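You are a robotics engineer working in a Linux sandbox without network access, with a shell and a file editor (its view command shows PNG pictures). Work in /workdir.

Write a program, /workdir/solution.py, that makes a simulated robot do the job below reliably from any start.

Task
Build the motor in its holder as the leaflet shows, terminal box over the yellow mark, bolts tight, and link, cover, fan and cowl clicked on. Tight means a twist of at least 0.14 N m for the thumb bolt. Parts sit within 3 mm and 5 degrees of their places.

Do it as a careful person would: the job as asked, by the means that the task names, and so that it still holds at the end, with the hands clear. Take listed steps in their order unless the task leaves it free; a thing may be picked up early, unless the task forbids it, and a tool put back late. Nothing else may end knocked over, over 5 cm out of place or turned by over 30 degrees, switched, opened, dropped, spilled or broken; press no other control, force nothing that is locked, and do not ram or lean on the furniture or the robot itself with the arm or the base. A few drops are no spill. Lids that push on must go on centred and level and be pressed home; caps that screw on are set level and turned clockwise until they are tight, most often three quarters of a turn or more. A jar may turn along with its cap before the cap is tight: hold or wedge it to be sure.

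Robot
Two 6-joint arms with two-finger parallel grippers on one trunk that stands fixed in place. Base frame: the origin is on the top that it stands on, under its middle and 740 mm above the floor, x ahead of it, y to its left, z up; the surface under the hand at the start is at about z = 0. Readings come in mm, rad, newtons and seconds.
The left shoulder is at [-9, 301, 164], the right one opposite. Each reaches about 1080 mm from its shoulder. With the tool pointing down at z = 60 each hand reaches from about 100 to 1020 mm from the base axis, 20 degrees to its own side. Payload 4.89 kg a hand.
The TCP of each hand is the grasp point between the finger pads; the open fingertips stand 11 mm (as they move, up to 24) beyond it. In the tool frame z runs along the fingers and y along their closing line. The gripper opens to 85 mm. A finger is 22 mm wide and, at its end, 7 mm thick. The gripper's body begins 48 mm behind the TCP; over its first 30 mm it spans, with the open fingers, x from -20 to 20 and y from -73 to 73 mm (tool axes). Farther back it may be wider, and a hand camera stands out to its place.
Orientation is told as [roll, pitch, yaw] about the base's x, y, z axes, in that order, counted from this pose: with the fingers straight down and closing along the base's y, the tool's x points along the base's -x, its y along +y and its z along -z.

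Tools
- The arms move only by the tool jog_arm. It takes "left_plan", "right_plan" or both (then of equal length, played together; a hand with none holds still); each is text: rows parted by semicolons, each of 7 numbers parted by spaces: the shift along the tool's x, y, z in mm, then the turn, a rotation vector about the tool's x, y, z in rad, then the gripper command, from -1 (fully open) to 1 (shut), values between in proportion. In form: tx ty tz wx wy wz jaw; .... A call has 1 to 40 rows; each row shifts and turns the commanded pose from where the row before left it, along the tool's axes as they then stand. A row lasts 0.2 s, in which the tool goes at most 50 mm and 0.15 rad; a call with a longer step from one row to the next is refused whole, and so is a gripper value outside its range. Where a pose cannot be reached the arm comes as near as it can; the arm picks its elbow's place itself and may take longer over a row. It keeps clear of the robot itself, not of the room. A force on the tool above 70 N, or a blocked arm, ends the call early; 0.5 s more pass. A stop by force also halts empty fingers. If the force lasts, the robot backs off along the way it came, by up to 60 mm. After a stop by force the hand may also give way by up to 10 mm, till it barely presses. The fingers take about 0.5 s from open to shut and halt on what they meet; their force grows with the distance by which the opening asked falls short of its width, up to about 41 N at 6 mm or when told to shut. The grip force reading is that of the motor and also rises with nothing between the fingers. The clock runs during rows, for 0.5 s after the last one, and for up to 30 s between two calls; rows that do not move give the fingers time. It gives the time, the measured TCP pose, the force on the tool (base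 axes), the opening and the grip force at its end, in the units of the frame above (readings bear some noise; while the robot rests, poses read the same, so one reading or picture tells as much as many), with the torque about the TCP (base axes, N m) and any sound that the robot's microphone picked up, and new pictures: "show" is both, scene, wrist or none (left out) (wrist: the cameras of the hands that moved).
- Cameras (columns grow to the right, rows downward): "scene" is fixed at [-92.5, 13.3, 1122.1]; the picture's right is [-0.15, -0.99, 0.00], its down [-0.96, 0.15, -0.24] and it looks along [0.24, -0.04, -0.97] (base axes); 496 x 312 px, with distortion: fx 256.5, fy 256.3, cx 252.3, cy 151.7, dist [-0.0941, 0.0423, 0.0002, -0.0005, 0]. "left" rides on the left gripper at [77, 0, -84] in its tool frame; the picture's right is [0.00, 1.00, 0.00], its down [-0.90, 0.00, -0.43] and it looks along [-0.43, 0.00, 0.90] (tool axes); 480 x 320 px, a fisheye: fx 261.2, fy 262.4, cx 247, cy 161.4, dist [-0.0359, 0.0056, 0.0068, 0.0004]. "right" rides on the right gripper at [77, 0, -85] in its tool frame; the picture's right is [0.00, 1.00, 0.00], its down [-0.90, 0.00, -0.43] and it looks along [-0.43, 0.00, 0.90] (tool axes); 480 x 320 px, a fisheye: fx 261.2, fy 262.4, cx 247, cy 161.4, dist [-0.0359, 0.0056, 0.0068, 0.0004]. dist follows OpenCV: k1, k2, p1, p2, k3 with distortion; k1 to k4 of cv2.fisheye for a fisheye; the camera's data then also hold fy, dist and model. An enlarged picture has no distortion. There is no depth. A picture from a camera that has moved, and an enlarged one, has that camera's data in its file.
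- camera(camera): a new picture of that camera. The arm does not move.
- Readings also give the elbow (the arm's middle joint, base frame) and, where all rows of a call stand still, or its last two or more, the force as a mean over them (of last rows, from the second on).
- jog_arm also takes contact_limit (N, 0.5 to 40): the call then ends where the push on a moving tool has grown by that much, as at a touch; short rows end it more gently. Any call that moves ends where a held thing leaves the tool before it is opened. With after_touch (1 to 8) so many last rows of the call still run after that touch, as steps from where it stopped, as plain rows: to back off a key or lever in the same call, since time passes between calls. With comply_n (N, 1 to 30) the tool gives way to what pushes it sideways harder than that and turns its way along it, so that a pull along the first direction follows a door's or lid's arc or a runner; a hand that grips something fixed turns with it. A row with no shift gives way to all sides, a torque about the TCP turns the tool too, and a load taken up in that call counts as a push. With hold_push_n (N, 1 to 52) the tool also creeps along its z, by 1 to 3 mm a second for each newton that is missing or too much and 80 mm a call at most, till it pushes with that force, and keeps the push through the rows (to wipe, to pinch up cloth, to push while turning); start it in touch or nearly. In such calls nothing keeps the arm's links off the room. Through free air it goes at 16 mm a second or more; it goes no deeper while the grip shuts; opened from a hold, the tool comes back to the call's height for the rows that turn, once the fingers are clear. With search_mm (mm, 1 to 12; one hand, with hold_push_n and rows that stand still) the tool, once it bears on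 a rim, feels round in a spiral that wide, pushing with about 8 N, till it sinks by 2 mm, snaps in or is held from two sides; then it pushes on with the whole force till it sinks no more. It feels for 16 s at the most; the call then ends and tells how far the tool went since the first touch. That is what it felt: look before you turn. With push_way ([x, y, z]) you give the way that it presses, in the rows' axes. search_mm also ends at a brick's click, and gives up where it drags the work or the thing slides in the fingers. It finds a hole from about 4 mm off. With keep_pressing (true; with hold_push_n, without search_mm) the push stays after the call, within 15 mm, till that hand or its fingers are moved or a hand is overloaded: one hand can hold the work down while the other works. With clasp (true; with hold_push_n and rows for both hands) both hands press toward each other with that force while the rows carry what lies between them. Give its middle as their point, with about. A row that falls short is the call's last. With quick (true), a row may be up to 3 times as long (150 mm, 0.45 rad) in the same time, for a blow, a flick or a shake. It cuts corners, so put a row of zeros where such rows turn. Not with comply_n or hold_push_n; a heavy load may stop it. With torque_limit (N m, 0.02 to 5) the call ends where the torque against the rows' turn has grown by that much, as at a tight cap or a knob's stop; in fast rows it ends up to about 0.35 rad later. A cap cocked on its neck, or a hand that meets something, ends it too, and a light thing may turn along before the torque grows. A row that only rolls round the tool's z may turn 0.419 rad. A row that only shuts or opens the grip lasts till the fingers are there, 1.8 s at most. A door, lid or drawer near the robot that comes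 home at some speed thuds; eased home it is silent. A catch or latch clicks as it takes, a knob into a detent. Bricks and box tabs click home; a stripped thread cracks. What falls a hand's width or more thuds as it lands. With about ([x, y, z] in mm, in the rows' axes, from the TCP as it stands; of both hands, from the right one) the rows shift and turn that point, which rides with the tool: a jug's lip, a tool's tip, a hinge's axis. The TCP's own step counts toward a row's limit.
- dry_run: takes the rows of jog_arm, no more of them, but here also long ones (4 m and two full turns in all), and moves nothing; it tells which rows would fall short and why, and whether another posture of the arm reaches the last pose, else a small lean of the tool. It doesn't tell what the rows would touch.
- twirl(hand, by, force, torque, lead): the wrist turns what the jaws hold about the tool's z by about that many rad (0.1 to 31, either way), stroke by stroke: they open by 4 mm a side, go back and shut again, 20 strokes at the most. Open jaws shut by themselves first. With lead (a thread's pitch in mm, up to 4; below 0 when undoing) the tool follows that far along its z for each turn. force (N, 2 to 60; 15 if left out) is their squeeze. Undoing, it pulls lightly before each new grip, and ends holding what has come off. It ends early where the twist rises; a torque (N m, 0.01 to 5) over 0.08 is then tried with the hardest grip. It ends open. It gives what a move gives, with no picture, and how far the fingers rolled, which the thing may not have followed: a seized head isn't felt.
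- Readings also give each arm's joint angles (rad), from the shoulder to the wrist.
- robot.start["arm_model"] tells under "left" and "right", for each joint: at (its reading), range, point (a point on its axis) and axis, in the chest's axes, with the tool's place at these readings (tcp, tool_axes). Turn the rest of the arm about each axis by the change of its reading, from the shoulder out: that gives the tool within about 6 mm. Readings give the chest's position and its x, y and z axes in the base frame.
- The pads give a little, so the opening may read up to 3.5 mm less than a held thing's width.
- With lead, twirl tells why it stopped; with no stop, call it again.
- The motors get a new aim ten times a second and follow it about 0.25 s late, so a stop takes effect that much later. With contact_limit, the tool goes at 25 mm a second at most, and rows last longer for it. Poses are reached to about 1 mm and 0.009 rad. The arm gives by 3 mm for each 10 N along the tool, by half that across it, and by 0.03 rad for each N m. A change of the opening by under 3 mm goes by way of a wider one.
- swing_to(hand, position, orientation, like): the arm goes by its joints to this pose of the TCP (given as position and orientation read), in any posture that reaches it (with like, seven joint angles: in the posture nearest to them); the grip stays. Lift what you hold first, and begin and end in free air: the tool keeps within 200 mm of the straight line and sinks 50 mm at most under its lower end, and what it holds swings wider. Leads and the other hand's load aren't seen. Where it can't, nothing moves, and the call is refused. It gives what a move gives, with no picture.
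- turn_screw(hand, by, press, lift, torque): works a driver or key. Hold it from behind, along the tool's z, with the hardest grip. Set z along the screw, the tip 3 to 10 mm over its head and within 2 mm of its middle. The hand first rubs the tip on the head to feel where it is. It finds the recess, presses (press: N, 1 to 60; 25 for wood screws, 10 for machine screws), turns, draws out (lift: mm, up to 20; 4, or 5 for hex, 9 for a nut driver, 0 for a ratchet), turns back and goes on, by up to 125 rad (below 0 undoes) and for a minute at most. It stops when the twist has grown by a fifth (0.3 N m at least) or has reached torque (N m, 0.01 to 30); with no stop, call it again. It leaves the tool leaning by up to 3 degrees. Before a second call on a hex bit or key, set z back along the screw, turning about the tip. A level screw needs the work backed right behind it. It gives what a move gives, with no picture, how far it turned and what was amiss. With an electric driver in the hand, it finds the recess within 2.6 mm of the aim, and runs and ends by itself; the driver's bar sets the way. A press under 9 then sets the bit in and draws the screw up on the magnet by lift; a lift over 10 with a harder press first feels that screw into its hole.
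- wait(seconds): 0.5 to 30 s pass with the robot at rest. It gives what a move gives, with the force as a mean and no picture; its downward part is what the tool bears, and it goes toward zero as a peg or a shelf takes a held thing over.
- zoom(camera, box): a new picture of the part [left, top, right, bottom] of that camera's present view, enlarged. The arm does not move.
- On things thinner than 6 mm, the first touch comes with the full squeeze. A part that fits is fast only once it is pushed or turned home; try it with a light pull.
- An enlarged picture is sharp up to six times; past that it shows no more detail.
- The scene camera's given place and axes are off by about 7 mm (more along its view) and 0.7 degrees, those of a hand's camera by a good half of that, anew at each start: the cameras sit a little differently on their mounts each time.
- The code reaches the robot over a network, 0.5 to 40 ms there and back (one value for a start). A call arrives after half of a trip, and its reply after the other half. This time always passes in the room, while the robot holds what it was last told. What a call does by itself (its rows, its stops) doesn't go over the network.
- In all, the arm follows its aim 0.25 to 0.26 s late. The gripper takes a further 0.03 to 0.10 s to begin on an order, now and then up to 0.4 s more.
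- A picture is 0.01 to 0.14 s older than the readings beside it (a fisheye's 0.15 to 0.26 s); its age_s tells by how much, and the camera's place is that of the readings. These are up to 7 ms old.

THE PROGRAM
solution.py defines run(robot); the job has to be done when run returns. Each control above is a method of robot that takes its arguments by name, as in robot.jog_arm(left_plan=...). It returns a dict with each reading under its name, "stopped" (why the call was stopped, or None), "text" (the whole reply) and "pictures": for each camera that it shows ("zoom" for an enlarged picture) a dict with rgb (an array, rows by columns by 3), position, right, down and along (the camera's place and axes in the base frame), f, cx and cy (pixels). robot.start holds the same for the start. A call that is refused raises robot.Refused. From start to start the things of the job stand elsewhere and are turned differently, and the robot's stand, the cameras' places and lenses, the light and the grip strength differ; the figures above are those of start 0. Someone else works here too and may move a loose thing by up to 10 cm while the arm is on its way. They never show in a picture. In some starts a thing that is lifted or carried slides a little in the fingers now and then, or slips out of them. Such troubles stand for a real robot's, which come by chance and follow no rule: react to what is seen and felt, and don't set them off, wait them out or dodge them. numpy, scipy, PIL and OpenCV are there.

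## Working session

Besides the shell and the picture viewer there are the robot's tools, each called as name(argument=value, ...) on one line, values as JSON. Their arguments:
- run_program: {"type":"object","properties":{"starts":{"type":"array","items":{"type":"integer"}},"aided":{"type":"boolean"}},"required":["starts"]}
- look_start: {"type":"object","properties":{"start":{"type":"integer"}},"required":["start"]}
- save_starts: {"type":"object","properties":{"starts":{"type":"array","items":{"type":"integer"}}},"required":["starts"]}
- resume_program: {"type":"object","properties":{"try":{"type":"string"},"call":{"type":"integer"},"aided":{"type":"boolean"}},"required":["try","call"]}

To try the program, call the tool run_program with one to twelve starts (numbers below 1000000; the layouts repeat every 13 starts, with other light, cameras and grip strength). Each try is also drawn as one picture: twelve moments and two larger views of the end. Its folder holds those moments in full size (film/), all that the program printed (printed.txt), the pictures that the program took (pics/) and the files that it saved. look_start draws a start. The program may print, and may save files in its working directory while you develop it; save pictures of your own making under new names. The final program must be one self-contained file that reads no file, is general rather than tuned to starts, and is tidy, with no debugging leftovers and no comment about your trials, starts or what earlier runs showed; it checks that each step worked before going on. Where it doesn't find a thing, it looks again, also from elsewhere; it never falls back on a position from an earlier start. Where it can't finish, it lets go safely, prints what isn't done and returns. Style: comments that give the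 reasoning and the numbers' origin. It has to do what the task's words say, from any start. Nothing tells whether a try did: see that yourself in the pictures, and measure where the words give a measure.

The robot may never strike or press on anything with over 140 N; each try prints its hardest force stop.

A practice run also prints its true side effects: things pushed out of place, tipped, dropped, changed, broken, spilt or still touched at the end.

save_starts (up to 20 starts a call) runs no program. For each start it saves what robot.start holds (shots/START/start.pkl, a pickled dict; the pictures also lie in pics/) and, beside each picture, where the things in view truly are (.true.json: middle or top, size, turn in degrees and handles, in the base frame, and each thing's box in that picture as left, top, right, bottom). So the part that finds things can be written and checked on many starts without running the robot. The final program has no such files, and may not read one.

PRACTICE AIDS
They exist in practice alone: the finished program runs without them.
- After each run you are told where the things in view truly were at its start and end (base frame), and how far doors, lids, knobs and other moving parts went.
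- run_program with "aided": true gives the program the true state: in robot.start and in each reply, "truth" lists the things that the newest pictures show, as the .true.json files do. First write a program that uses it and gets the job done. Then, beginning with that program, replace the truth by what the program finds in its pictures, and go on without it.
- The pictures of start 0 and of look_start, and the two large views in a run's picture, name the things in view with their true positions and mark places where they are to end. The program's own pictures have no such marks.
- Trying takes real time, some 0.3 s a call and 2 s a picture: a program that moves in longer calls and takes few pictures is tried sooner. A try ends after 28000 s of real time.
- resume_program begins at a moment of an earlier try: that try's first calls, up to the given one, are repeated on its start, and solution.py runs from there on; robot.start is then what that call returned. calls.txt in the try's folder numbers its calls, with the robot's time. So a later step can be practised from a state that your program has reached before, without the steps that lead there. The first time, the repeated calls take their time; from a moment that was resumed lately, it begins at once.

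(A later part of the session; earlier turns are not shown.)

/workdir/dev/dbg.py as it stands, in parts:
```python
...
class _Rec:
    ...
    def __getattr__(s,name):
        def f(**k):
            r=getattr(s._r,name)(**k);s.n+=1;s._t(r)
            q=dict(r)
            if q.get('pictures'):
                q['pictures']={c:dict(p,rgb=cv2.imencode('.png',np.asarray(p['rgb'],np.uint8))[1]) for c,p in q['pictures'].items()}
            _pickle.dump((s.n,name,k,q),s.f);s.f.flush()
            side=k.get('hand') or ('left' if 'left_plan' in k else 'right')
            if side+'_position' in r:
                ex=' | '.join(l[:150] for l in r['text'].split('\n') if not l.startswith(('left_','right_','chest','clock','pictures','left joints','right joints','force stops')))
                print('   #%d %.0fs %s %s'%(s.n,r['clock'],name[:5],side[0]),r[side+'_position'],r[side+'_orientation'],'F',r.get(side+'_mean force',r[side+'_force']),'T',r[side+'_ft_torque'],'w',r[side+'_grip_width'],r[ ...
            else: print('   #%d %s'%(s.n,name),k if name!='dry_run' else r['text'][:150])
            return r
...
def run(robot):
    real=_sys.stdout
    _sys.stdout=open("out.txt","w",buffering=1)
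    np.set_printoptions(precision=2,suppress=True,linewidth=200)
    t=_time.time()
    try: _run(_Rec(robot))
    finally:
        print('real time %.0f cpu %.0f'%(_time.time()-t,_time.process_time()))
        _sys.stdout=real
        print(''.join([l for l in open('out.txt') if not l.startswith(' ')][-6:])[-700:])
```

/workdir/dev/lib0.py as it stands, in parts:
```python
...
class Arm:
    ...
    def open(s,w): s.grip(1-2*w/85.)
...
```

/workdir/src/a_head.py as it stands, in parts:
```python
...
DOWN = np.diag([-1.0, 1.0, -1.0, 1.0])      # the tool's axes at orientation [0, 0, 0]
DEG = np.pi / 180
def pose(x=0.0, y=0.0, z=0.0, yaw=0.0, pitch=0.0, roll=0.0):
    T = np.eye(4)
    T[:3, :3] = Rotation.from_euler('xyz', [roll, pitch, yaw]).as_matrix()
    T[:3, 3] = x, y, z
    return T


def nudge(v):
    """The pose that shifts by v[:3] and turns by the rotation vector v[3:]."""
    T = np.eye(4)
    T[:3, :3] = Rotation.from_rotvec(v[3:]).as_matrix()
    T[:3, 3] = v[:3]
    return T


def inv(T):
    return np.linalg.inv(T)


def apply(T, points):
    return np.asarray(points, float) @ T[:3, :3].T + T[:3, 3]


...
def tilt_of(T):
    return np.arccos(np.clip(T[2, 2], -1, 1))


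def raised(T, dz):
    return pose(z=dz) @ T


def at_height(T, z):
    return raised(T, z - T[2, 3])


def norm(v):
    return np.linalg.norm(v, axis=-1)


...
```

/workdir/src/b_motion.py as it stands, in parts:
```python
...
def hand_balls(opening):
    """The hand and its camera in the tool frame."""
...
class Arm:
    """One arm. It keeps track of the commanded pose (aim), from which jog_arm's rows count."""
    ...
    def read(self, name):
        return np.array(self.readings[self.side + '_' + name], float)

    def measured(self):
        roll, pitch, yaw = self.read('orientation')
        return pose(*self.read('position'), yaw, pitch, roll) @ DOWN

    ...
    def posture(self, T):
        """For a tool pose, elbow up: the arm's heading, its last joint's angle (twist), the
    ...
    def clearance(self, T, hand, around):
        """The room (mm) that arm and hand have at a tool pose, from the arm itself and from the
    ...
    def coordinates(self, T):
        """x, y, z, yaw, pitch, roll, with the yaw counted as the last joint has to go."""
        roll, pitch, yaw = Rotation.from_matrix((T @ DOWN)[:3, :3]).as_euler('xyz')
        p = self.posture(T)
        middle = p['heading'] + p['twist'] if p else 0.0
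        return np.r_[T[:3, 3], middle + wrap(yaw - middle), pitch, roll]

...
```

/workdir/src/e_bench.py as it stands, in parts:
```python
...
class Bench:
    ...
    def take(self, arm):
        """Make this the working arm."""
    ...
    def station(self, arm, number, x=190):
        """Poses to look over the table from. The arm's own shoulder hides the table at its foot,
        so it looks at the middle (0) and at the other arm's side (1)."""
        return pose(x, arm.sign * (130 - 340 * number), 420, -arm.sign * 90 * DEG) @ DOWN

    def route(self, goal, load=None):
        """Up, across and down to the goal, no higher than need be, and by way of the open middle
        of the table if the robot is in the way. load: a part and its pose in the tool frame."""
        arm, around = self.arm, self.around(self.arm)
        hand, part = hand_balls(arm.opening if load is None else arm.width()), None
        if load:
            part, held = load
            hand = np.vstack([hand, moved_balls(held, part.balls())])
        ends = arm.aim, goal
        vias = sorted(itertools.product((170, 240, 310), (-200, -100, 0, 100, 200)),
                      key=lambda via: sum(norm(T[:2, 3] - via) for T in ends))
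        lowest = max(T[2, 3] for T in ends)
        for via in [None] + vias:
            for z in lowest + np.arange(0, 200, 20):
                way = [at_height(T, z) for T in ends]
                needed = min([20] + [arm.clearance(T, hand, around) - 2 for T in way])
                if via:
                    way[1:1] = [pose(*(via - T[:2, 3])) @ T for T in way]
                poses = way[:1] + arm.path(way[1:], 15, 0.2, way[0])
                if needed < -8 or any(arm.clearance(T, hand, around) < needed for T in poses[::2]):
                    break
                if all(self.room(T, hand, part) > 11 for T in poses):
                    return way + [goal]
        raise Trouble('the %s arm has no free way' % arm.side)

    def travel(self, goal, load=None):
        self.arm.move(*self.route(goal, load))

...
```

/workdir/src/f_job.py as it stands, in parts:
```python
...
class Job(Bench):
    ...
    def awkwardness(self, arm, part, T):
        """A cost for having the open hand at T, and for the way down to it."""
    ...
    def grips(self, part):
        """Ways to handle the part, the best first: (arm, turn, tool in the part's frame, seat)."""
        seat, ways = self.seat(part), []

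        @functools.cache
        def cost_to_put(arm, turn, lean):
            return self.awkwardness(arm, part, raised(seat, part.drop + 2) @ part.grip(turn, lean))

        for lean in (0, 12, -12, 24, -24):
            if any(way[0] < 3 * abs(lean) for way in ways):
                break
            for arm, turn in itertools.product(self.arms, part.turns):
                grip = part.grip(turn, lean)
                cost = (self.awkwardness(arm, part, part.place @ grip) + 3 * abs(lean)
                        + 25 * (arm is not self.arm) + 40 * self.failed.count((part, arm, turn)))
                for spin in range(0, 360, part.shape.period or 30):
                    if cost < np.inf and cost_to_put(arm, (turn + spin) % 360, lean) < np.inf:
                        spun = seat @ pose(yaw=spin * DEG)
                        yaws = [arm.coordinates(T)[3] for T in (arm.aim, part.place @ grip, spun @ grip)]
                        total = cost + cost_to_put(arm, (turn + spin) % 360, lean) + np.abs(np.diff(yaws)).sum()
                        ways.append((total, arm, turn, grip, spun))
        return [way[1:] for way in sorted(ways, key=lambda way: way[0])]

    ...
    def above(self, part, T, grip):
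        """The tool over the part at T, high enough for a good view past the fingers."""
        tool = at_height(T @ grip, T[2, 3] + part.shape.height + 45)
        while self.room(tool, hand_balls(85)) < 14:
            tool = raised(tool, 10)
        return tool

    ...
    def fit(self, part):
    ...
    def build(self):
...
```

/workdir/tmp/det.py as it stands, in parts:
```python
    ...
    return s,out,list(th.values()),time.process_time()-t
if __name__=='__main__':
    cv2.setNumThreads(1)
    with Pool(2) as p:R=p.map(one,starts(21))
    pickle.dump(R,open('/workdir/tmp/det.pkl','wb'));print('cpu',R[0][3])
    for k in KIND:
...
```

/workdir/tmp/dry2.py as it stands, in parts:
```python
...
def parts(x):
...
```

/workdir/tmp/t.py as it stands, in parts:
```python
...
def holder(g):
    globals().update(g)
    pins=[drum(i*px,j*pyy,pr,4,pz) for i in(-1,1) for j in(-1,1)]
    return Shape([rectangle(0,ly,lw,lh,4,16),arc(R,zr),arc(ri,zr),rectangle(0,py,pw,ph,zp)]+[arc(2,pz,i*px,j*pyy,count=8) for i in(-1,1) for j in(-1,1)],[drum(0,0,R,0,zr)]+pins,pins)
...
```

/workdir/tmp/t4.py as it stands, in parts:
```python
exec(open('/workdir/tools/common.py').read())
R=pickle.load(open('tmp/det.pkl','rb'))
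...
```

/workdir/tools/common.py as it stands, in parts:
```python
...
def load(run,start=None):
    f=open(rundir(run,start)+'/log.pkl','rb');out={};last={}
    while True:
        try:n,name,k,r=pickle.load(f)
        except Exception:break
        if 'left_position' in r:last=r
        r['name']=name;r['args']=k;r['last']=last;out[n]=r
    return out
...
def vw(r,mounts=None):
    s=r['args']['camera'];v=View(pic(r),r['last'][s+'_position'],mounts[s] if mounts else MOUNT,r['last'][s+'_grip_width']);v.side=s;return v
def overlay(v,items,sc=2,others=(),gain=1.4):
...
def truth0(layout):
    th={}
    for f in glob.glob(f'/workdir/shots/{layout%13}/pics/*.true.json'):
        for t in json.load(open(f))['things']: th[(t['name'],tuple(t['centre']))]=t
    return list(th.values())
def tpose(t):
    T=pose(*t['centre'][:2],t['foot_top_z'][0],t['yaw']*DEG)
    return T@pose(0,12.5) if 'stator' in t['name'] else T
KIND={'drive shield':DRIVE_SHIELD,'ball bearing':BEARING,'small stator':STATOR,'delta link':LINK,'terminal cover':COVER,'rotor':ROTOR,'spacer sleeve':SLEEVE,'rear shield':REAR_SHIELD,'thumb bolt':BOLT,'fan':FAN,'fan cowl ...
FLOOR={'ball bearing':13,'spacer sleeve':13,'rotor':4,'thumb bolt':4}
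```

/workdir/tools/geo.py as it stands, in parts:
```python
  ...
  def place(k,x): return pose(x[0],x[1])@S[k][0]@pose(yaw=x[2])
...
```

```bash
cd /workdir; cat > tools/mock.py <<'E'
exec(open('/workdir/tools/common.py').read())
HOLD={s:max(out['holder'],key=lambda c:c[0])[1] for s,out,th,_ in pickle.load(open('/workdir/tmp/det.pkl','rb'))}
TH={s:th for s,out,th,_ in pickle.load(open('/workdir/tmp/det.pkl','rb'))}
HOLD[1]=pose(198.25,20.1,0,-1.569);TH[1]=truth0(1)+[dict(name='fan cowl',centre=[183,-325,12],foot_top_z=[0,25],yaw=0)]
class Fake:
    Refused=ValueError
    def __init__(s,l):
        s.start=pickle.load(open(f'/workdir/shots/{l}/start.pkl','rb'));s.rows=0
        s.T={a:Arm(s,a,s.start).measured() for a in('left','right')};s.w={'left':85,'right':85};s.part=None
    def rep(s):
        r=dict(stopped=None,text='',heard='snap')
        for a,T in s.T.items():
            r[a+'_position']=T[:3,3];r[a+'_orientation']=Rotation.from_matrix((T@DOWN)[:3,:3]).as_euler('xyz');r[a+'_grip_width']=s.w[a]
        return r
    def jog_arm(s,**k):
        a='left' if 'left_plan' in k else 'right'
        for row in k[a+'_plan'].split(';'):
            v=np.array(row.split(),float);assert norm(v[:3])<=50 and (norm(v[3:6])<=.15 or norm(v[3:5])<1e-4 and abs(v[5])<.419),v
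            s.T[a]=s.T[a]@nudge(v[:6]);s.w[a]=max((1-v[6])*42.5,s.part.width if s.part else 0);s.rows+=1
            assert abs(Arm(s,a,s.start).posture(s.T[a])['twist'])<172*DEG
        return s.rep()
    def twirl(s,**k):return dict(s.rep(),stopped='the twist at the wrist rose to the torque asked for',**{'fingers rolled':0.1})
    def dry_run(s,**k):
        assert len(list(k.values())[0].split(';'))<=40
        return dict(text='ok')
class MJ(Job):
    def survey(s,x=190):
        th=list(TH[s.l]);s.holder=s.W@HOLD[s.l]
        for p in s.parts:
            t=[t for t in th if KIND.get(t['name']) is p.shape][0];th=[u for u in th if u['name']!=t['name'] or norm(np.subtract(u['centre'],t['centre']))>5];p.place=s.W@tpose(t)
            if not p.shape.period:p.place=pose(*p.place[:3,3])
        s.block=s.W@tpose([t for t in th if t['name']=='drilled block'][0])
        if norm(apply(inv(s.block),s.parts[9].place[:3,3])[:1])<30:s.block=s.block@pose(yaw=np.pi/2)
        for arm in s.arms:
            s.take(arm)
            for n in (0,1):s.travel(s.station(arm,n))
            hand,around=hand_balls(85),s.around(arm)
            stands = [s.holder @ pose(z=150, yaw=yaw * DEG) @ DOWN for yaw in range(0, 360, 30)]
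            stands = sorted((T for T in stands if arm.clearance(T, hand, around) > 15),key=lambda T: arm.coordinates(T)[3])[:10]
            for i in np.linspace(0, len(stands) - 1, 4).round().astype(int):s.travel(stands[i])
    def sight_standing(s,p):return p.place
    def sight_held(s,p,h):return h
    def sight_fitted(s,p,seat):p.place=seat;return True
    def choose(s,part):
        r=Job.choose(s,part);g=r[1];s.robot.part=part
        s.log.append('%s%s%s:%.0f/%.0f'%(part.name.split()[-1][:3],s.arm.side[0].upper(),'^%.0f'%(tilt_of(g@DOWN)/DEG) if tilt_of(g@DOWN)>.01 else '',s.awkwardness(s.arm,part,part.place@g),s.awkwardness(s.arm,part,raised(r[2],part.drop+2)@g)));return r
if __name__=='__main__':
  for l in map(int,sys.argv[1:]) if sys.argv[1:] else range(13):
    t=time.process_time();R=Fake(l);J=MJ(R);J.l=l;J.log=[];J.W=np.eye(4)
    import io,contextlib
    o=io.StringIO()
    try:
        with contextlib.redirect_stdout(o):J.build()
    except Trouble as e: J.log.append('TROUBLE '+str(e))
    print(l,'rows',R.rows,'cpu %.0f'%(time.process_time()-t),' '.join(J.log),[x for x in o.getvalue().split('\n') if x and 'fitted' not in x])
E
export OMP_NUM_THREADS=1 OPENBLAS_NUM_THREADS=1; timeout 560 python tools/mock.py
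```

```text
0 rows 1617 cpu 5 shiL:0/24 beaR:0/27 staR:0/0 linR^12:141/35 covR:0/22 rotR:0/49 sleR:0/568 beaR:0/49 shiR:0/28 bolR:0/2 bolR:0/2 fanL:0/23 cowL:0/0 []
1 rows 353 cpu 4 shiL:0/24 TROUBLE neither hand can get at it ['first bearing: neither hand can get at it', 'first bearing: neither hand can get at it', 'first bearing: neither hand can get at it']
2 rows 1633 cpu 5 shiL:0/24 beaL:23/27 staL:0/0 linR^24:191/23 covR:0/22 rotR:0/49 sleR:0/568 beaR:0/49 shiR^12:0/25 bolR:0/2 bolR:0/2 fanL:0/23 cowL:0/0 []
3 rows 1606 cpu 5 shiL:9/24 beaR:0/27 staR:0/0 linR:20/29 covR:0/22 rotR:0/49 sleR:0/568 beaR:0/49 shiL:0/28 bolL:0/2 bolL:0/2 fanL:0/23 cowL:0/0 []
4 rows 1604 cpu 5 shiL:13/24 beaR:0/27 staR:0/0 linR^12:0/35 covR:20/22 rotR:0/49 sleR:0/568 beaR:0/49 shiR^12:0/25 bolR:0/2 bolR:0/2 fanR:0/23 cowL:18/0 []
5 rows 1711 cpu 5 shiL:0/24 beaR:0/27 staR:0/0 linL:5/29 covR:26/22 rotR:0/49 sleR:0/568 beaR:0/49 shiL:0/28 bolL:0/2 bolL:0/2 fanL:0/23 cowL^12:13/0 []
6 rows 356 cpu 4 shiL^12:0/20 TROUBLE neither hand can get at it ['first bearing: neither hand can get at it', 'first bearing: neither hand can get at it', 'first bearing: neither hand can get at it']
7 rows 350 cpu 5 shiL^12:0/20 TROUBLE neither hand can get at it ['first bearing: neither hand can get at it', 'first bearing: neither hand can get at it', 'first bearing: neither hand can get at it']
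8 rows 1602 cpu 4 shiR:0/24 beaR:0/27 staR:0/0 linR:102/29 covR:0/22 rotR:0/49 sleR:0/568 beaR:0/49 shiR:0/28 bolR:0/2 bolR:0/2 fanR:0/23 cowL:0/0 []
9 rows 1625 cpu 5 shiL:0/24 beaR:0/27 staR:0/0 linR:0/29 covR:0/22 rotR:0/49 sleR:0/568 beaR:0/49 shiR:4/28 bolR:0/2 bolR:0/2 fanR:0/23 cowL^12:42/0 []
10 rows 1613 cpu 5 shiL:0/24 beaR:0/27 staR:0/0 linR^12:0/35 covR:0/22 rotR:0/49 sleR:0/568 beaR:0/49 shiR:6/28 bolR:0/2 bolR:0/2 fanL:0/23 cowL:66/0 []
11 rows 1672 cpu 5 shiL:0/24 beaL:0/27 staL:9/0 linL:33/29 covL:0/22 rotL:0/49 sleL^12:0/565 beaL^12:0/47 shiR:0/28 bolL:0/2 bolR:0/2 fanR:0/23 cowR:0/0 []
12 rows 1609 cpu 5 shiL:0/24 beaL:0/27 staL:0/0 linR:45/29 covR:0/22 rotR:0/49 sleR:0/568 beaR:0/49 shiR:0/28 bolR:0/2 bolR:0/2 fanL:0/23 cowL:0/0 []
```

```bash
cd /workdir; cat > tmp/t5.py <<'E'
__name__='x'
exec(open('/workdir/tools/mock.py').read())
for l in (1,6,7):
    R=Fake(l);J=MJ(R);J.l=l;J.log=[];J.W=np.eye(4);J.survey();J.fit(J.parts[0]);p=J.parts[1]
    G=J.grips(p);print(len(G),p.place[:3,3],J.holder[:2,3])
    arm,turn,grip,seat=G[0];print(arm.side,turn);J.take(arm)
    for T in (p.place,seat):
        A=J.above(p,T,grip);print(arm.coordinates(arm.aim),arm.coordinates(A),[arm.clearance(X,hand_balls(85),J.around(arm)) for X in (arm.aim,A,at_height(A,420))])
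        try:J.route(A)
        except Trouble as e:print(e)
E
python tmp/t5.py
```

```text
407 [221. 331.  13.] [198.25  20.1 ]
right 150
[ 190.   -130.    420.      1.57    0.      0.  ] [221.   331.    66.     2.62   0.     0.  ] [np.float64(214.5336471760596), np.float64(59.745771264188875), -100.0]
the right arm has no free way
[ 190.   -130.    420.      1.57    0.      0.  ] [198.25  20.1  101.     2.62   0.     0.  ] [np.float64(214.5336471760596), np.float64(127.33240234807673), np.float64(208.6391887805936)]
297 [191. 340.  13.] [193.75  23.75]
right 150
[ 190.   -130.    420.      1.57    0.      0.  ] [191.   340.    66.     2.62   0.     0.  ] [np.float64(214.5336471760596), np.float64(29.434452114804998), -100.0]
the right arm has no free way
[ 190.   -130.    420.      1.57    0.      0.  ] [193.75  23.75 101.     2.62   0.     0.  ] [np.float64(214.5336471760596), np.float64(122.80228489379934), np.float64(204.88059127074723)]
342 [201. 392.  13.] [197.5  67.5]
right 150
[ 190.   -130.    420.      1.57    0.      0.  ] [201.   392.    66.     2.62   0.     0.  ] [np.float64(214.5336471760596), np.float64(19.754965372521838), -100.0]
the right arm has no free way
[ 190.   -130.    420.      1.57    0.      0.  ] [197.5   67.5  101.     2.62   0.     0.  ] [np.float64(214.5336471760596), np.float64(128.50901593525245), np.float64(203.02743447588801)]
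```

```bash
cd /workdir; python - <<'E'
s=open('src/e_bench.py').read()
s=s.replace("""        lowest = max(T[2, 3] for T in ends)
""","").replace("""            for z in lowest + np.arange(0, 200, 20):
                way = [at_height(T, z) for T in ends]
""","""            for z in range(100, 320, 20):
                way = [at_height(T, max(z, T[2, 3])) for T in ends]
""")
open('src/e_bench.py','w').write(s)
s=open('src/f_job.py').read()
s=s.replace("3 * abs(lean)","5 * abs(lean)")
open('src/f_job.py','w').write(s)
E
export OMP_NUM_THREADS=1 OPENBLAS_NUM_THREADS=1; (timeout 560 python tools/mock.py 0 1 2 3 4 5 6 & timeout 560 python tools/mock.py 7 8 9 10 11 12; wait); cat src/*.py dev/hooks.py dev/dbg.py > solution.py
```

```text
7 rows 1533 cpu 3 shiR:26/24 beaR:31/27 staR:0/0 linR:26/29 covR^24:171/33 rotR:0/49 sleR:0/568 beaR:0/49 shiR:0/28 bolR:0/2 bolR:0/2 fanR:0/23 cowL:0/0 []
8 rows 1555 cpu 4 shiR:0/24 beaR:0/27 staR:0/0 linR:102/29 covR:0/22 rotR:0/49 sleR:0/568 beaR:0/49 shiR:0/28 bolR:0/2 bolR:0/2 fanR:0/23 cowL:0/0 []
9 rows 1582 cpu 4 shiL:0/24 beaR:0/27 staR:0/0 linR:0/29 covR:0/22 rotR:0/49 sleR:0/568 beaR:0/49 shiR:4/28 bolR:0/2 bolR:0/2 fanR:0/23 cowL:25/0 []
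10 rows 1561 cpu 4 shiL:0/24 beaR:0/27 staR:0/0 linR^12:0/35 covR:0/22 rotR:0/49 sleR:0/568 beaR:0/49 shiR:6/28 bolR:0/2 bolR:0/2 fanL:0/23 cowL:66/0 []
11 rows 1622 cpu 4 shiL:0/24 beaL:0/27 staL:9/0 linL:33/29 covL:0/22 rotL:0/49 sleL^12:0/565 beaL:39/49 shiR:0/28 bolL:0/2 bolR:0/2 fanR:0/23 cowR:0/0 []
12 rows 1564 cpu 4 shiL:0/24 beaL:0/27 staL:0/0 linR:45/29 covR:0/22 rotR:0/49 sleR:0/568 beaR:0/49 shiR:0/28 bolR:0/2 bolR:0/2 fanL:0/23 cowL:0/0 []
0 rows 1563 cpu 4 shiL:0/24 beaR:0/27 staR:0/0 linR^12:141/35 covR:0/22 rotR:0/49 sleR:0/568 beaR:0/49 shiR:0/28 bolR:0/2 bolR:0/2 fanL:0/23 cowL:0/0 []
1 rows 1553 cpu 3 shiL:0/24 beaR:0/27 staR:0/0 linR:0/29 covR:0/22 rotR:0/49 sleR:0/568 beaR:0/49 shiR:4/28 bolR:0/2 bolR:0/2 fanL:0/23 cowL:2/0 []
2 rows 1590 cpu 4 shiL:0/24 beaL:23/27 staL:0/0 linR^24:191/23 covR:0/22 rotR:0/49 sleR:0/568 beaR:0/49 shiR^12:0/25 bolR:0/2 bolR:0/2 fanL:0/23 cowL:0/0 []
3 rows 1555 cpu 4 shiL:9/24 beaR:0/27 staR:0/0 linR:20/29 covR:0/22 rotR:0/49 sleR:0/568 beaR:0/49 shiL:0/28 bolL:0/2 bolL:0/2 fanL:0/23 cowL:0/0 []
4 rows 1554 cpu 4 shiL:13/24 beaR:0/27 staR:0/0 linR^12:0/35 covR:20/22 rotR:0/49 sleR:0/568 beaR:0/49 shiR^12:0/25 bolR:0/2 bolR:0/2 fanR:0/23 cowL:18/0 []
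5 rows 1637 cpu 4 shiL:0/24 beaR:0/27 staR:0/0 linL:5/29 covR:26/22 rotR:0/49 sleR:0/568 beaR:0/49 shiL:0/28 bolL:0/2 bolL:0/2 fanL:0/23 cowL^12:13/0 []
6 rows 505 cpu 1 shiL^12:0/20 beaR:5/27 staR:0/0 linR:0/29 TROUBLE neither hand can get at it ['cover: neither hand can get at it', 'cover: neither hand can get at it', 'cover: neither hand can get at it']
```

run_program(starts=[1,3,9,11], aided=true)

```text
start 1: the program ran to its end; ended at 697 s after 456 calls; force stops 0; side effects: none; picture: runs/022_start1/film.png
truly, at the start (base frame, mm): drive shield middle [9.0, 135.0, 9.0], turned -91.0 degrees; ball bearing middle [221.0, 331.0, 17.0], turned -79.0 degrees; small stator middle [291.0, 198.0, 20.0], turned -80.0 degrees; rotor middle [288.0, -152.0, 58.0], turned -108.0 degrees; spacer sleeve middle [323.0, 350.0, 18.0], turned -79.0 degrees; ball bearing middle [272.0, 340.0, 17.0], turned -79.0 degrees; rear shield middle [29.0, -140.0, 13.0], turned -86.0 degrees; thumb bolt middle [305.0, -99.0, 42.0], turned -108.0 degrees; thumb bolt middle [271.0, -206.0, 42.0], turned -108.0 degrees; delta link middle [159.0, 206.0, 10.0], turned -79.0 degrees; terminal cover middle [74.0, 211.0, 13.0], turned -99.0 degrees; fan middle [99.0, -171.0, 9.0], turned -93.0 degrees; fan cowl middle [183.0, -325.0, 13.0], turned -63.0 degrees; leaflet middle [508.0, 61.0, 133.0], turned -96.0 degrees; safety goggles middle [528.0, -440.0, 37.0], turned -105.0 degrees; drilled block middle [288.0, -152.0, 17.0], turned -108.0 degrees
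truly, at the end (base frame, mm): drive shield middle [198.0, 20.0, 43.0], turned -90.0 degrees; ball bearing middle [198.0, 20.0, 92.0], turned -78.0 degrees; small stator middle [185.0, 20.0, 68.0], turned -89.0 degrees; rotor middle [198.0, 20.0, 68.0], turned -103.0 degrees; spacer sleeve middle [198.0, 20.0, 83.0], turned -77.0 degrees; ball bearing middle [198.0, 20.0, 52.0], turned -71.0 degrees; rear shield middle [198.0, 20.0, 97.0], turned -90.0 degrees; thumb bolt middle [198.0, -20.0, 82.0], turned -127.0 degrees; thumb bolt middle [198.0, 60.0, 82.0], turned -171.0 degrees; delta link middle [157.0, 19.0, 77.0], turned -90.0 degrees; terminal cover middle [157.0, 19.0, 79.0], turned -89.0 degrees; fan middle [198.0, 20.0, 115.0], turned -125.0 degrees; fan cowl middle [198.0, 20.0, 117.0], turned -63.0 degrees; drilled block middle [288.0, -152.0, 17.0], turned -108.0 degrees; leaflet middle [508.0, 61.0, 133.0], turned -96.0 degrees; bearing plate middle [272.0, 340.0, 9.0], turned -79.0 degrees
first bolt: fitted
second bolt: fitted
fan: it slipped out of the fingers
fan: fitted
cowl: fitted
real time 1356 cpu 33

start 3: the program ran to its end; ended at 205 s after 145 calls; force stops 0; side effects: none; picture: runs/022_start3/film.png
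truly, at the start (base frame, mm): drive shield middle [33.0, 140.0, 9.0], turned -96.0 degrees; ball bearing middle [228.0, 260.0, 17.0], turned -95.0 degrees; small stator middle [214.0, 134.0, 20.0], turned -64.0 degrees; rotor middle [324.0, -218.0, 58.0], turned -99.0 degrees; spacer sleeve middle [331.0, 251.0, 18.0], turned -95.0 degrees; ball bearing middle [279.0, 255.0, 17.0], turned -95.0 degrees; thumb bolt middle [333.0, -163.0, 42.0], turned -99.0 degrees; thumb bolt middle [315.0, -273.0, 42.0], turned -99.0 degrees; delta link middle [63.0, 248.0, 10.0], turned -93.0 degrees; terminal cover middle [124.0, 221.0, 13.0], turned -78.0 degrees; fan middle [168.0, -205.0, 9.0], turned -108.0 degrees; fan cowl middle [214.0, -317.0, 13.0], turned -56.0 degrees; leaflet middle [512.0, 2.0, 133.0], turned -96.0 degrees; safety goggles middle [528.0, -490.0, 37.0], turned -105.0 degrees; drilled block middle [324.0, -218.0, 17.0], turned -99.0 degrees
truly, at the end (base frame, mm): drive shield middle [198.0, -31.0, 43.0], turned -90.0 degrees; ball bearing middle [198.0, -31.0, 52.0], turned -95.0 degrees; small stator middle [185.0, -31.0, 68.0], turned -90.0 degrees; rotor middle [324.0, -218.0, 58.0], turned -99.0 degrees; spacer sleeve middle [331.0, 251.0, 18.0], turned -95.0 degrees; ball bearing middle [279.0, 255.0, 17.0], turned -95.0 degrees; rear shield middle [43.0, -215.0, 13.0], turned -70.0 degrees; thumb bolt middle [333.0, -163.0, 42.0], turned -99.0 degrees; thumb bolt middle [315.0, -273.0, 42.0], turned -99.0 degrees; delta link middle [63.0, 248.0, 10.0], turned -93.0 degrees; terminal cover middle [124.0, 221.0, 13.0], turned -78.0 degrees; fan middle [168.0, -205.0, 9.0], turned -108.0 degrees; fan cowl middle [214.0, -317.0, 13.0],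 turned -56.0 degrees; bearing plate middle [279.0, 255.0, 9.0], turned -95.0 degrees
stator: fitted
link: the right arm did not get there (None)
link: neither hand can get at it
link: neither hand can get at it
Not done: neither hand can get at it
real time 288 cpu 29

start 9: the program ran to its end; ended at 657 s after 442 calls; force stops 0; side effects: none; picture: runs/022_start9/film.png
truly, at the start (base frame, mm): drive shield middle [7.0, 135.0, 9.0], turned -43.0 degrees; ball bearing middle [139.0, 275.0, 17.0], turned -77.0 degrees; small stator middle [231.0, 137.0, 20.0], turned -104.0 degrees; rotor middle [332.0, -167.0, 58.0], turned -83.0 degrees; spacer sleeve middle [240.0, 298.0, 18.0], turned -77.0 degrees; ball bearing middle [189.0, 287.0, 17.0], turned -77.0 degrees; rear shield middle [2.0, -144.0, 13.0], turned -119.0 degrees; thumb bolt middle [325.0, -112.0, 42.0], turned -83.0 degrees; thumb bolt middle [338.0, -223.0, 42.0], turned -83.0 degrees; delta link middle [9.0, 221.0, 10.0], turned -59.0 degrees; terminal cover middle [148.0, 124.0, 13.0], turned -66.0 degrees; fan middle [230.0, -125.0, 9.0], turned -121.0 degrees; fan cowl middle [185.0, -346.0, 13.0], turned -84.0 degrees; leaflet middle [481.0, -10.0, 133.0], turned -91.0 degrees; safety goggles middle [478.0, -490.0, 37.0], turned -105.0 degrees; drilled block middle [332.0, -167.0, 17.0], turned -83.0 degrees
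truly, at the end (base frame, mm): drive shield middle [148.0, -30.0, 43.0], turned -89.0 degrees; ball bearing middle [148.0, -31.0, 92.0], turned -81.0 degrees; small stator middle [136.0, -30.0, 68.0], turned -89.0 degrees; rotor middle [148.0, -31.0, 68.0], turned -83.0 degrees; spacer sleeve middle [148.0, -31.0, 83.0], turned -58.0 degrees; ball bearing middle [148.0, -31.0, 52.0], turned -75.0 degrees; rear shield middle [148.0, -30.0, 97.0], turned -90.0 degrees; thumb bolt middle [149.0, -70.0, 82.0], turned -107.0 degrees; thumb bolt middle [148.0, 10.0, 82.0], turned -141.0 degrees; terminal cover middle [107.0, -31.0, 79.0], turned -90.0 degrees; fan middle [148.0, -31.0, 115.0], turned -122.0 degrees; fan cowl middle [148.0, -30.0, 117.0], turned -60.0 degrees; drilled block middle [332.0, -167.0, 17.0], turned -83.0 degrees; leaflet middle [481.0, -10.0, 133.0], turned -91.0 degrees; bearing plate middle [189.0, 287.0, 9.0], turned -77.0 degrees
second bolt: fitted
fan: fitted
cowl: the left arm did not get there (None)
cowl: the left arm did not get there (None)
cowl: fitted
real time 1231 cpu 32

start 11: the program ran to its end; ended at 603 s after 397 calls; force stops 0; side effects: none; picture: runs/022_start11/film.png
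truly, at the start (base frame, mm): drive shield middle [258.0, -54.0, 9.0], turned 126.0 degrees; ball bearing middle [87.0, -173.0, 17.0], turned 95.0 degrees; small stator middle [114.0, -50.0, 20.0], turned 99.0 degrees; rotor middle [4.0, 207.0, 58.0], turned 83.0 degrees; spacer sleeve middle [-17.0, -183.0, 18.0], turned 95.0 degrees; ball bearing middle [35.0, -178.0, 17.0], turned 95.0 degrees; rear shield middle [286.0, 276.0, 13.0], turned 73.0 degrees; thumb bolt middle [-3.0, 151.0, 42.0], turned 83.0 degrees; thumb bolt middle [11.0, 262.0, 42.0], turned 83.0 degrees; delta link middle [216.0, -212.0, 10.0], turned 104.0 degrees; terminal cover middle [209.0, -164.0, 13.0], turned 93.0 degrees; fan middle [160.0, 277.0, 9.0], turned 120.0 degrees; fan cowl middle [228.0, 441.0, 13.0], turned 111.0 degrees
truly, at the end (base frame, mm): drive shield middle [102.0, 130.0, 43.0], turned 90.0 degrees; small stator middle [114.0, 130.0, 68.0], turned 90.0 degrees; rear shield middle [102.0, 130.0, 97.0], turned 90.0 degrees; thumb bolt middle [102.0, 90.0, 82.0], turned 23.0 degrees; thumb bolt middle [101.0, 170.0, 82.0], turned 52.0 degrees; terminal cover middle [143.0, 130.0, 79.0], turned 91.0 degrees; fan middle [101.0, 130.0, 115.0], turned 119.0 degrees; fan cowl middle [102.0, 130.0, 117.0], turned 51.0 degrees; drilled block middle [4.0, 207.0, 17.0], turned 83.0 degrees; leaflet middle [-166.0, 25.0, 133.0], turned 90.0 degrees; bearing plate middle [35.0, -178.0, 9.0], turned 95.0 degrees
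rear shield: fitted
first bolt: fitted
second bolt: fitted
fan: fitted
cowl: fitted
real time 1156 cpu 31
```

```bash
cd /workdir; for s in 1 3 9 11; do echo == $s; grep -v -E '^   #|FIT|fitted$' runs/022_start$s/out.txt | cut -c1-200; done; grep -B12 -A8 "did not get" runs/022_start3/out.txt | cut -c1-330;  grep -B4 "did not get" runs/022_start9/out.txt | cut -c1-330
```

```text
== 1
  CAL right [ 1.71 -0.57  4.66  0.04  0.   -0.01] [198.27  19.94] -89.8829891371969
  CAL left [-0.23  1.57 -5.72 -0.31 -0.32 -0.14] [197.96  19.91] -89.43958676703151
  CHOOSE drive shield left 180 lean 0 cost 0 24 cpu 0.0
  CHOOSE first bearing right 150 lean 0 cost 0 27 cpu 0.2
  CHOOSE stator right 180 lean 0 cost 0 0 cpu 0.0
  CHOOSE link right 90 lean 0 cost 0 29 cpu 0.0
  CHOOSE cover right 270 lean 0 cost 0 24 cpu 0.0
  CHOOSE rotor right 0 lean 0 cost 0 49 cpu 0.2
  CHOOSE sleeve right 0 lean 0 cost 0 568 cpu 0.8
sleeve: the right arm did not get there (None)
  CHOOSE sleeve right 0 lean 0 cost 0 568 cpu 0.9
  CHOOSE second bearing right 30 lean 0 cost 0 50 cpu 0.2
  CHOOSE rear shield right 0 lean 0 cost 8 28 cpu 0.0
rear shield: it slipped out of the fingers
  CHOOSE rear shield right 180 lean 0 cost 18 28 cpu 0.0
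  CHOOSE first bolt right 270 lean 0 cost 0 5 cpu 0.2
  CHOOSE second bolt right 270 lean 0 cost 0 0 cpu 0.2
  CHOOSE fan left 240 lean 0 cost 0 24 cpu 0.3
fan: it slipped out of the fingers
  CHOOSE fan left 270 lean 0 cost 0 24 cpu 0.2
  CHOOSE cowl left 240 lean 0 cost 0 0 cpu 0.1
real time 1356 cpu 33
== 3
  CAL right [-1.11 -1.58  1.15  0.52 -0.15 -0.1 ] [197.84 -30.11] -89.85205381769613
  CAL left [-0.8   0.43 -1.95  0.03 -0.12 -0.01] [197.96 -30.1 ] -90.04292679678807
  CHOOSE drive shield left 180 lean 0 cost 10 24 cpu 0.0
  CHOOSE first bearing right 150 lean 0 cost 0 27 cpu 0.2
first bearing: the right arm did not get there (None)
  CHOOSE first bearing right 150 lean 0 cost 0 27 cpu 0.1
  CHOOSE stator right 180 lean 0 cost 0 0 cpu 0.0
  CHOOSE stator left 0 lean 0 cost 0 0 cpu 0.1
  CHOOSE link right 270 lean 12 cost 17 35 cpu 0.2
link: the right arm did not get there (None)
link: neither hand can get at it
link: neither hand can get at it
Not done: neither hand can get at it
real time 288 cpu 29
== 9
  CAL right [-3.65  4.75 -1.38  0.07 -0.02  0.15] [147.99 -30.05] -89.78552085816851
  CAL left [-2.88 -0.57 -6.29  0.19 -0.2   0.09] [147.93 -30.23] -90.42369363863669
  CHOOSE drive shield left 180 lean 0 cost 3 24 cpu 0.1
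first bearing: the left arm did not get there (None)
first bearing: the left arm did not get there (None)
  CHOOSE first bearing right 60 lean 0 cost 0 28 cpu 0.2
first bearing: it does not sit right
  CHOOSE stator right 180 lean 0 cost 0 0 cpu 0.0
  CHOOSE link right 270 lean 0 cost 0 29 cpu 0.0
  CHOOSE cover right 90 lean 0 cost 0 23 cpu 0.0
  CHOOSE rotor right 180 lean 0 cost 0 49 cpu 0.2
  CHOOSE sleeve right 180 lean 0 cost 0 568 cpu 0.8
  CHOOSE second bearing right 150 lean 0 cost 0 50 cpu 0.1
  CHOOSE rear shield right 0 lean 0 cost 15 27 cpu 0.0
  CHOOSE first bolt right 90 lean 0 cost 0 4 cpu 0.2
first bolt: it does not sit right
  CHOOSE second bolt right 90 lean 0 cost 0 0 cpu 0.2
  CHOOSE fan right 60 lean 0 cost 0 24 cpu 0.2
  CHOOSE cowl left 210 lean 0 cost 21 0 cpu 0.2
cowl: the left arm did not get there (None)
cowl: the left arm did not get there (None)
  CHOOSE cowl left 210 lean 0 cost 0 0 cpu 0.2
real time 1231 cpu 32
== 11
  CAL right [ 0.68  1.05 -1.94 -0.03 -0.17 -0.09] [101.97 129.99] 89.85001166898043
  CAL left [ 1.5   3.07 -0.49 -0.04  0.3   0.09] [101.99 129.86] 89.89993518501097
  CHOOSE drive shield left 180 lean 0 cost 0 24 cpu 0.0
  CHOOSE first bearing left 330 lean 12 cost 0 25 cpu 0.6
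  CHOOSE stator left 180 lean 0 cost 5 0 cpu 0.0
  CHOOSE link left 90 lean 0 cost 32 29 cpu 0.1
  CHOOSE cover left 90 lean 0 cost 0 25 cpu 0.0
  CHOOSE rotor left 150 lean 0 cost 0 49 cpu 0.2
  CHOOSE sleeve left 150 lean 12 cost 0 565 cpu 0.8
  CHOOSE second bearing left 150 lean 0 cost 0 50 cpu 0.3
  CHOOSE rear shield right 0 lean 0 cost 0 28 cpu 0.1
  CHOOSE first bolt left 270 lean 0 cost 0 2 cpu 0.2
  CHOOSE second bolt right 90 lean 0 cost 0 2 cpu 0.2
  CHOOSE fan right 0 lean 0 cost 0 25 cpu 0.1
  CHOOSE cowl right 180 lean 0 cost 0 0 cpu 0.1
real time 1156 cpu 31
   #56 100s jog_a l [198.3, -29.9, 93.6] [0.007, -0.004, -1.572] F [-0.1, 0.6, 0.1] T [0.02, 0.01, 0.0] w 66.5 0.1  
   #57 100s jog_a l [198.3, -29.9, 93.6] [0.007, -0.004, -1.572] F [0.04, 0.04, 0.03] T [0.02, -0.01, -0.03] w 85.3 0.1  
   #58 zoom {'camera': 'left', 'box': [153, 89, 342, 278]}
  FIT sight_fitted DRIVE_SHIELD share 0.78 at [198.21 -30.44  33.93] d [ 0.25 -0.34 -0.07] rot [-0.11 -0.25 -0.09] cpu 0.2
drive shield: fitted
   #59 103s jog_a l [187.1, 128.6, 422.4] [0.007, -0.005, -1.572] F [0.5, -0.2, -0.4] T [0.0, -0.01, 0.04] w 85.3 0.1  
   #60 107s jog_a l [-108.8, 250.4, 617.9] [0.007, 0.002, -1.747] F [-0.4, -0.2, 0.6] T [0.0, 0.01, -0.02] w 85.3 0.1  
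   #61 110s jog_a r [192.0, -132.2, 422.4] [-0.005, 0.002, 1.569] F [0.3, -0.8, -0.1] T [0.02, -0.03, 0.03] w 85.3 0.1  
   #62 dry_run every row is in reach
   #63 dry_run every row is in reach
  CHOOSE first bearing right 150 lean 0 cost 0 27 cpu 0.2
   #64 113s jog_a r [226.1, 265.2, 71.7] [0.002, 0.003, 2.617] F [-0.4, -0.2, -0.8] T [0.01, -0.01, -0.04] w 85.3 0.1  
first bearing: the right arm did not get there (None)
   #65 dry_run every row is in reach
   #66 dry_run every row is in reach
  CHOOSE first bearing right 150 lean 0 cost 0 27 cpu 0.1
   #67 115s jog_a r [222.4, 267.4, 64.9] [-0.001, 0.002, 2.616] F [-0.7, 0.1, 0.0] T [0.02, 0.02, -0.01] w 85.3 0.1  
   #68 zoom {'camera': 'right', 'box': [196, 134, 303, 241]}
  FIT sight_standing BEARING share 0.85 at [227.96 259.42  13.  ] d [ 4.21 -6.83  0.  ] rot [0. 0. 0.] cpu 0.1
   #69 116s jog_a r [227.4, 260.7, 47.5] [-0.001, 0.002, 2.618] F [-0.8, 0.5, 0.6] T [0.0, 0.0, 0.01] w 37.6 0.1  
   #70 117s jog_a r [226.9, 258.8, 49.1] [-0.001, 0.002, 2.616] F [-0.4, 0.2, 0.2] T [-0.01, 0.0, -0.02] w 37.6 0.0  
--
stator: fitted
   #131 192s jog_a l [191.6, 129.6, 418.8] [0.0, -0.002, -1.569] F [0.5, -0.2, -0.2] T [-0.01, 0.01, 0.01] w 85.4 0.1  
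   #132 196s jog_a l [-109.1, 244.3, 620.5] [0.0, 0.007, -1.745] F [0.5, 0.4, -0.4] T [-0.04, 0.01, 0.01] w 85.4 0.0  
   #133 199s jog_a r [188.6, -129.2, 417.4] [0.002, 0.0, 1.576] F [0.8, 0.5, 0.0] T [0.03, -0.03, 0.04] w 85.1 0.1  
   #134 dry_run right hand would fall short: row 5 (row 5: the arm would meet the robot's body; short by 10.0 mm and 0.0 rad; no clear posture reaches the last pose f
   #135 dry_run right hand would fall short: row 5 (row 5: the arm would meet the robot's body; short by 10.0 mm and 0.0 rad; no clear posture reaches the last pose f
   #136 dry_run right hand would fall short: row 5 (row 5: the arm would meet the robot's body; short by 12.0 mm and 0.0 rad; no clear posture reaches the last pose f
   #137 dry_run right hand would fall short: row 5 (row 5: the arm would meet the robot's body; short by 11.0 mm and 0.0 rad; no clear posture reaches the last pose f
   #138 dry_run every row is in reach
   #139 dry_run every row is in reach
  CHOOSE link right 270 lean 12 cost 17 35 cpu 0.2
   #140 203s jog_a r [64.9, 249.7, 59.5] [0.0, -0.208, -3.134] F [-0.9, 0.0, 1.3] T [0.01, 0.0, 0.0] w 85.1 0.0  
link: the right arm did not get there (None)
   #141 dry_run right hand would fall short: row 4 (row 4: the arm would meet the robot's body; short by 10.0 mm and 0.0 rad; no clear posture reaches the last pose f
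   #142 dry_run right hand would fall short: row 8 (row 8: the arm would meet the robot's body; short by 4.0 mm and 0.0 rad; no clear posture reaches the last pose fr
link: neither hand can get at it
   #143 dry_run right hand would fall short: row 4 (row 4: the arm would meet the robot's body; short by 10.0 mm and 0.0 rad; no clear posture reaches the last pose f
   #144 dry_run right hand would fall short: row 8 (row 8: the arm would meet the robot's body; short by 4.0 mm and 0.0 rad; no clear posture reaches the last pose fr
link: neither hand can get at it
Not done: neither hand can get at it
   #145 205s jog_a r [67.2, 250.3, 300.7] [0.0, -0.208, -3.136] F [1.6, -0.4, 0.7] T [0.02, 0.0, 0.0] w 85.1 0.1  
   #57 zoom {'camera': 'left', 'box': [160, 96, 344, 279]}
  FIT sight_fitted DRIVE_SHIELD share 0.82 at [148.14 -29.85  34.32] d [0.21 0.38 0.32] rot [-0.42 -0.16  0.11] cpu 0.2
drive shield: fitted
   #58 102s jog_a l [184.2, 125.9, 424.7] [-0.002, 0.0, -1.576] F [0.4, -0.4, -0.7] T [-0.01, 0.02, -0.02] w 85.3 0.1  
first bearing: the left arm did not get there (None)
   #59 103s jog_a l [190.9, 131.9, 418.6] [-0.002, 0.002, -1.568] F [-0.7, 0.0, -0.9] T [0.03, -0.01, 0.04] w 85.3 0.0  
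   #60 107s jog_a l [-101.0, 248.4, 618.8] [0.0, 0.003, -1.742] F [-0.7, 0.0, 0.2] T [0.01, 0.01, 0.02] w 85.3 0.1  
first bearing: the left arm did not get there (None)
--
   #396 597s jog_a l [219.8, 130.2, 415.1] [0.002, 0.004, -1.572] F [-0.1, -1.1, -0.9] T [0.03, 0.04, -0.01] w 85.3 0.0  
   #397 zoom {'camera': 'left', 'box': [83, 27, 267, 211]}
   #398 zoom {'camera': 'left', 'box': [199, 24, 387, 211]}
   #399 600s jog_a l [221.6, -213.7, 415.0] [0.002, 0.002, -1.572] F [-0.5, 0.8, -0.2] T [-0.01, -0.01, 0.02] w 85.3 0.0  
cowl: the left arm did not get there (None)
   #400 602s jog_a l [186.2, 136.0, 422.9] [0.002, -0.002, -1.573] F [-0.9, 0.2, -0.1] T [0.05, 0.01, -0.01] w 85.3 0.1  
cowl: the left arm did not get there (None)
```

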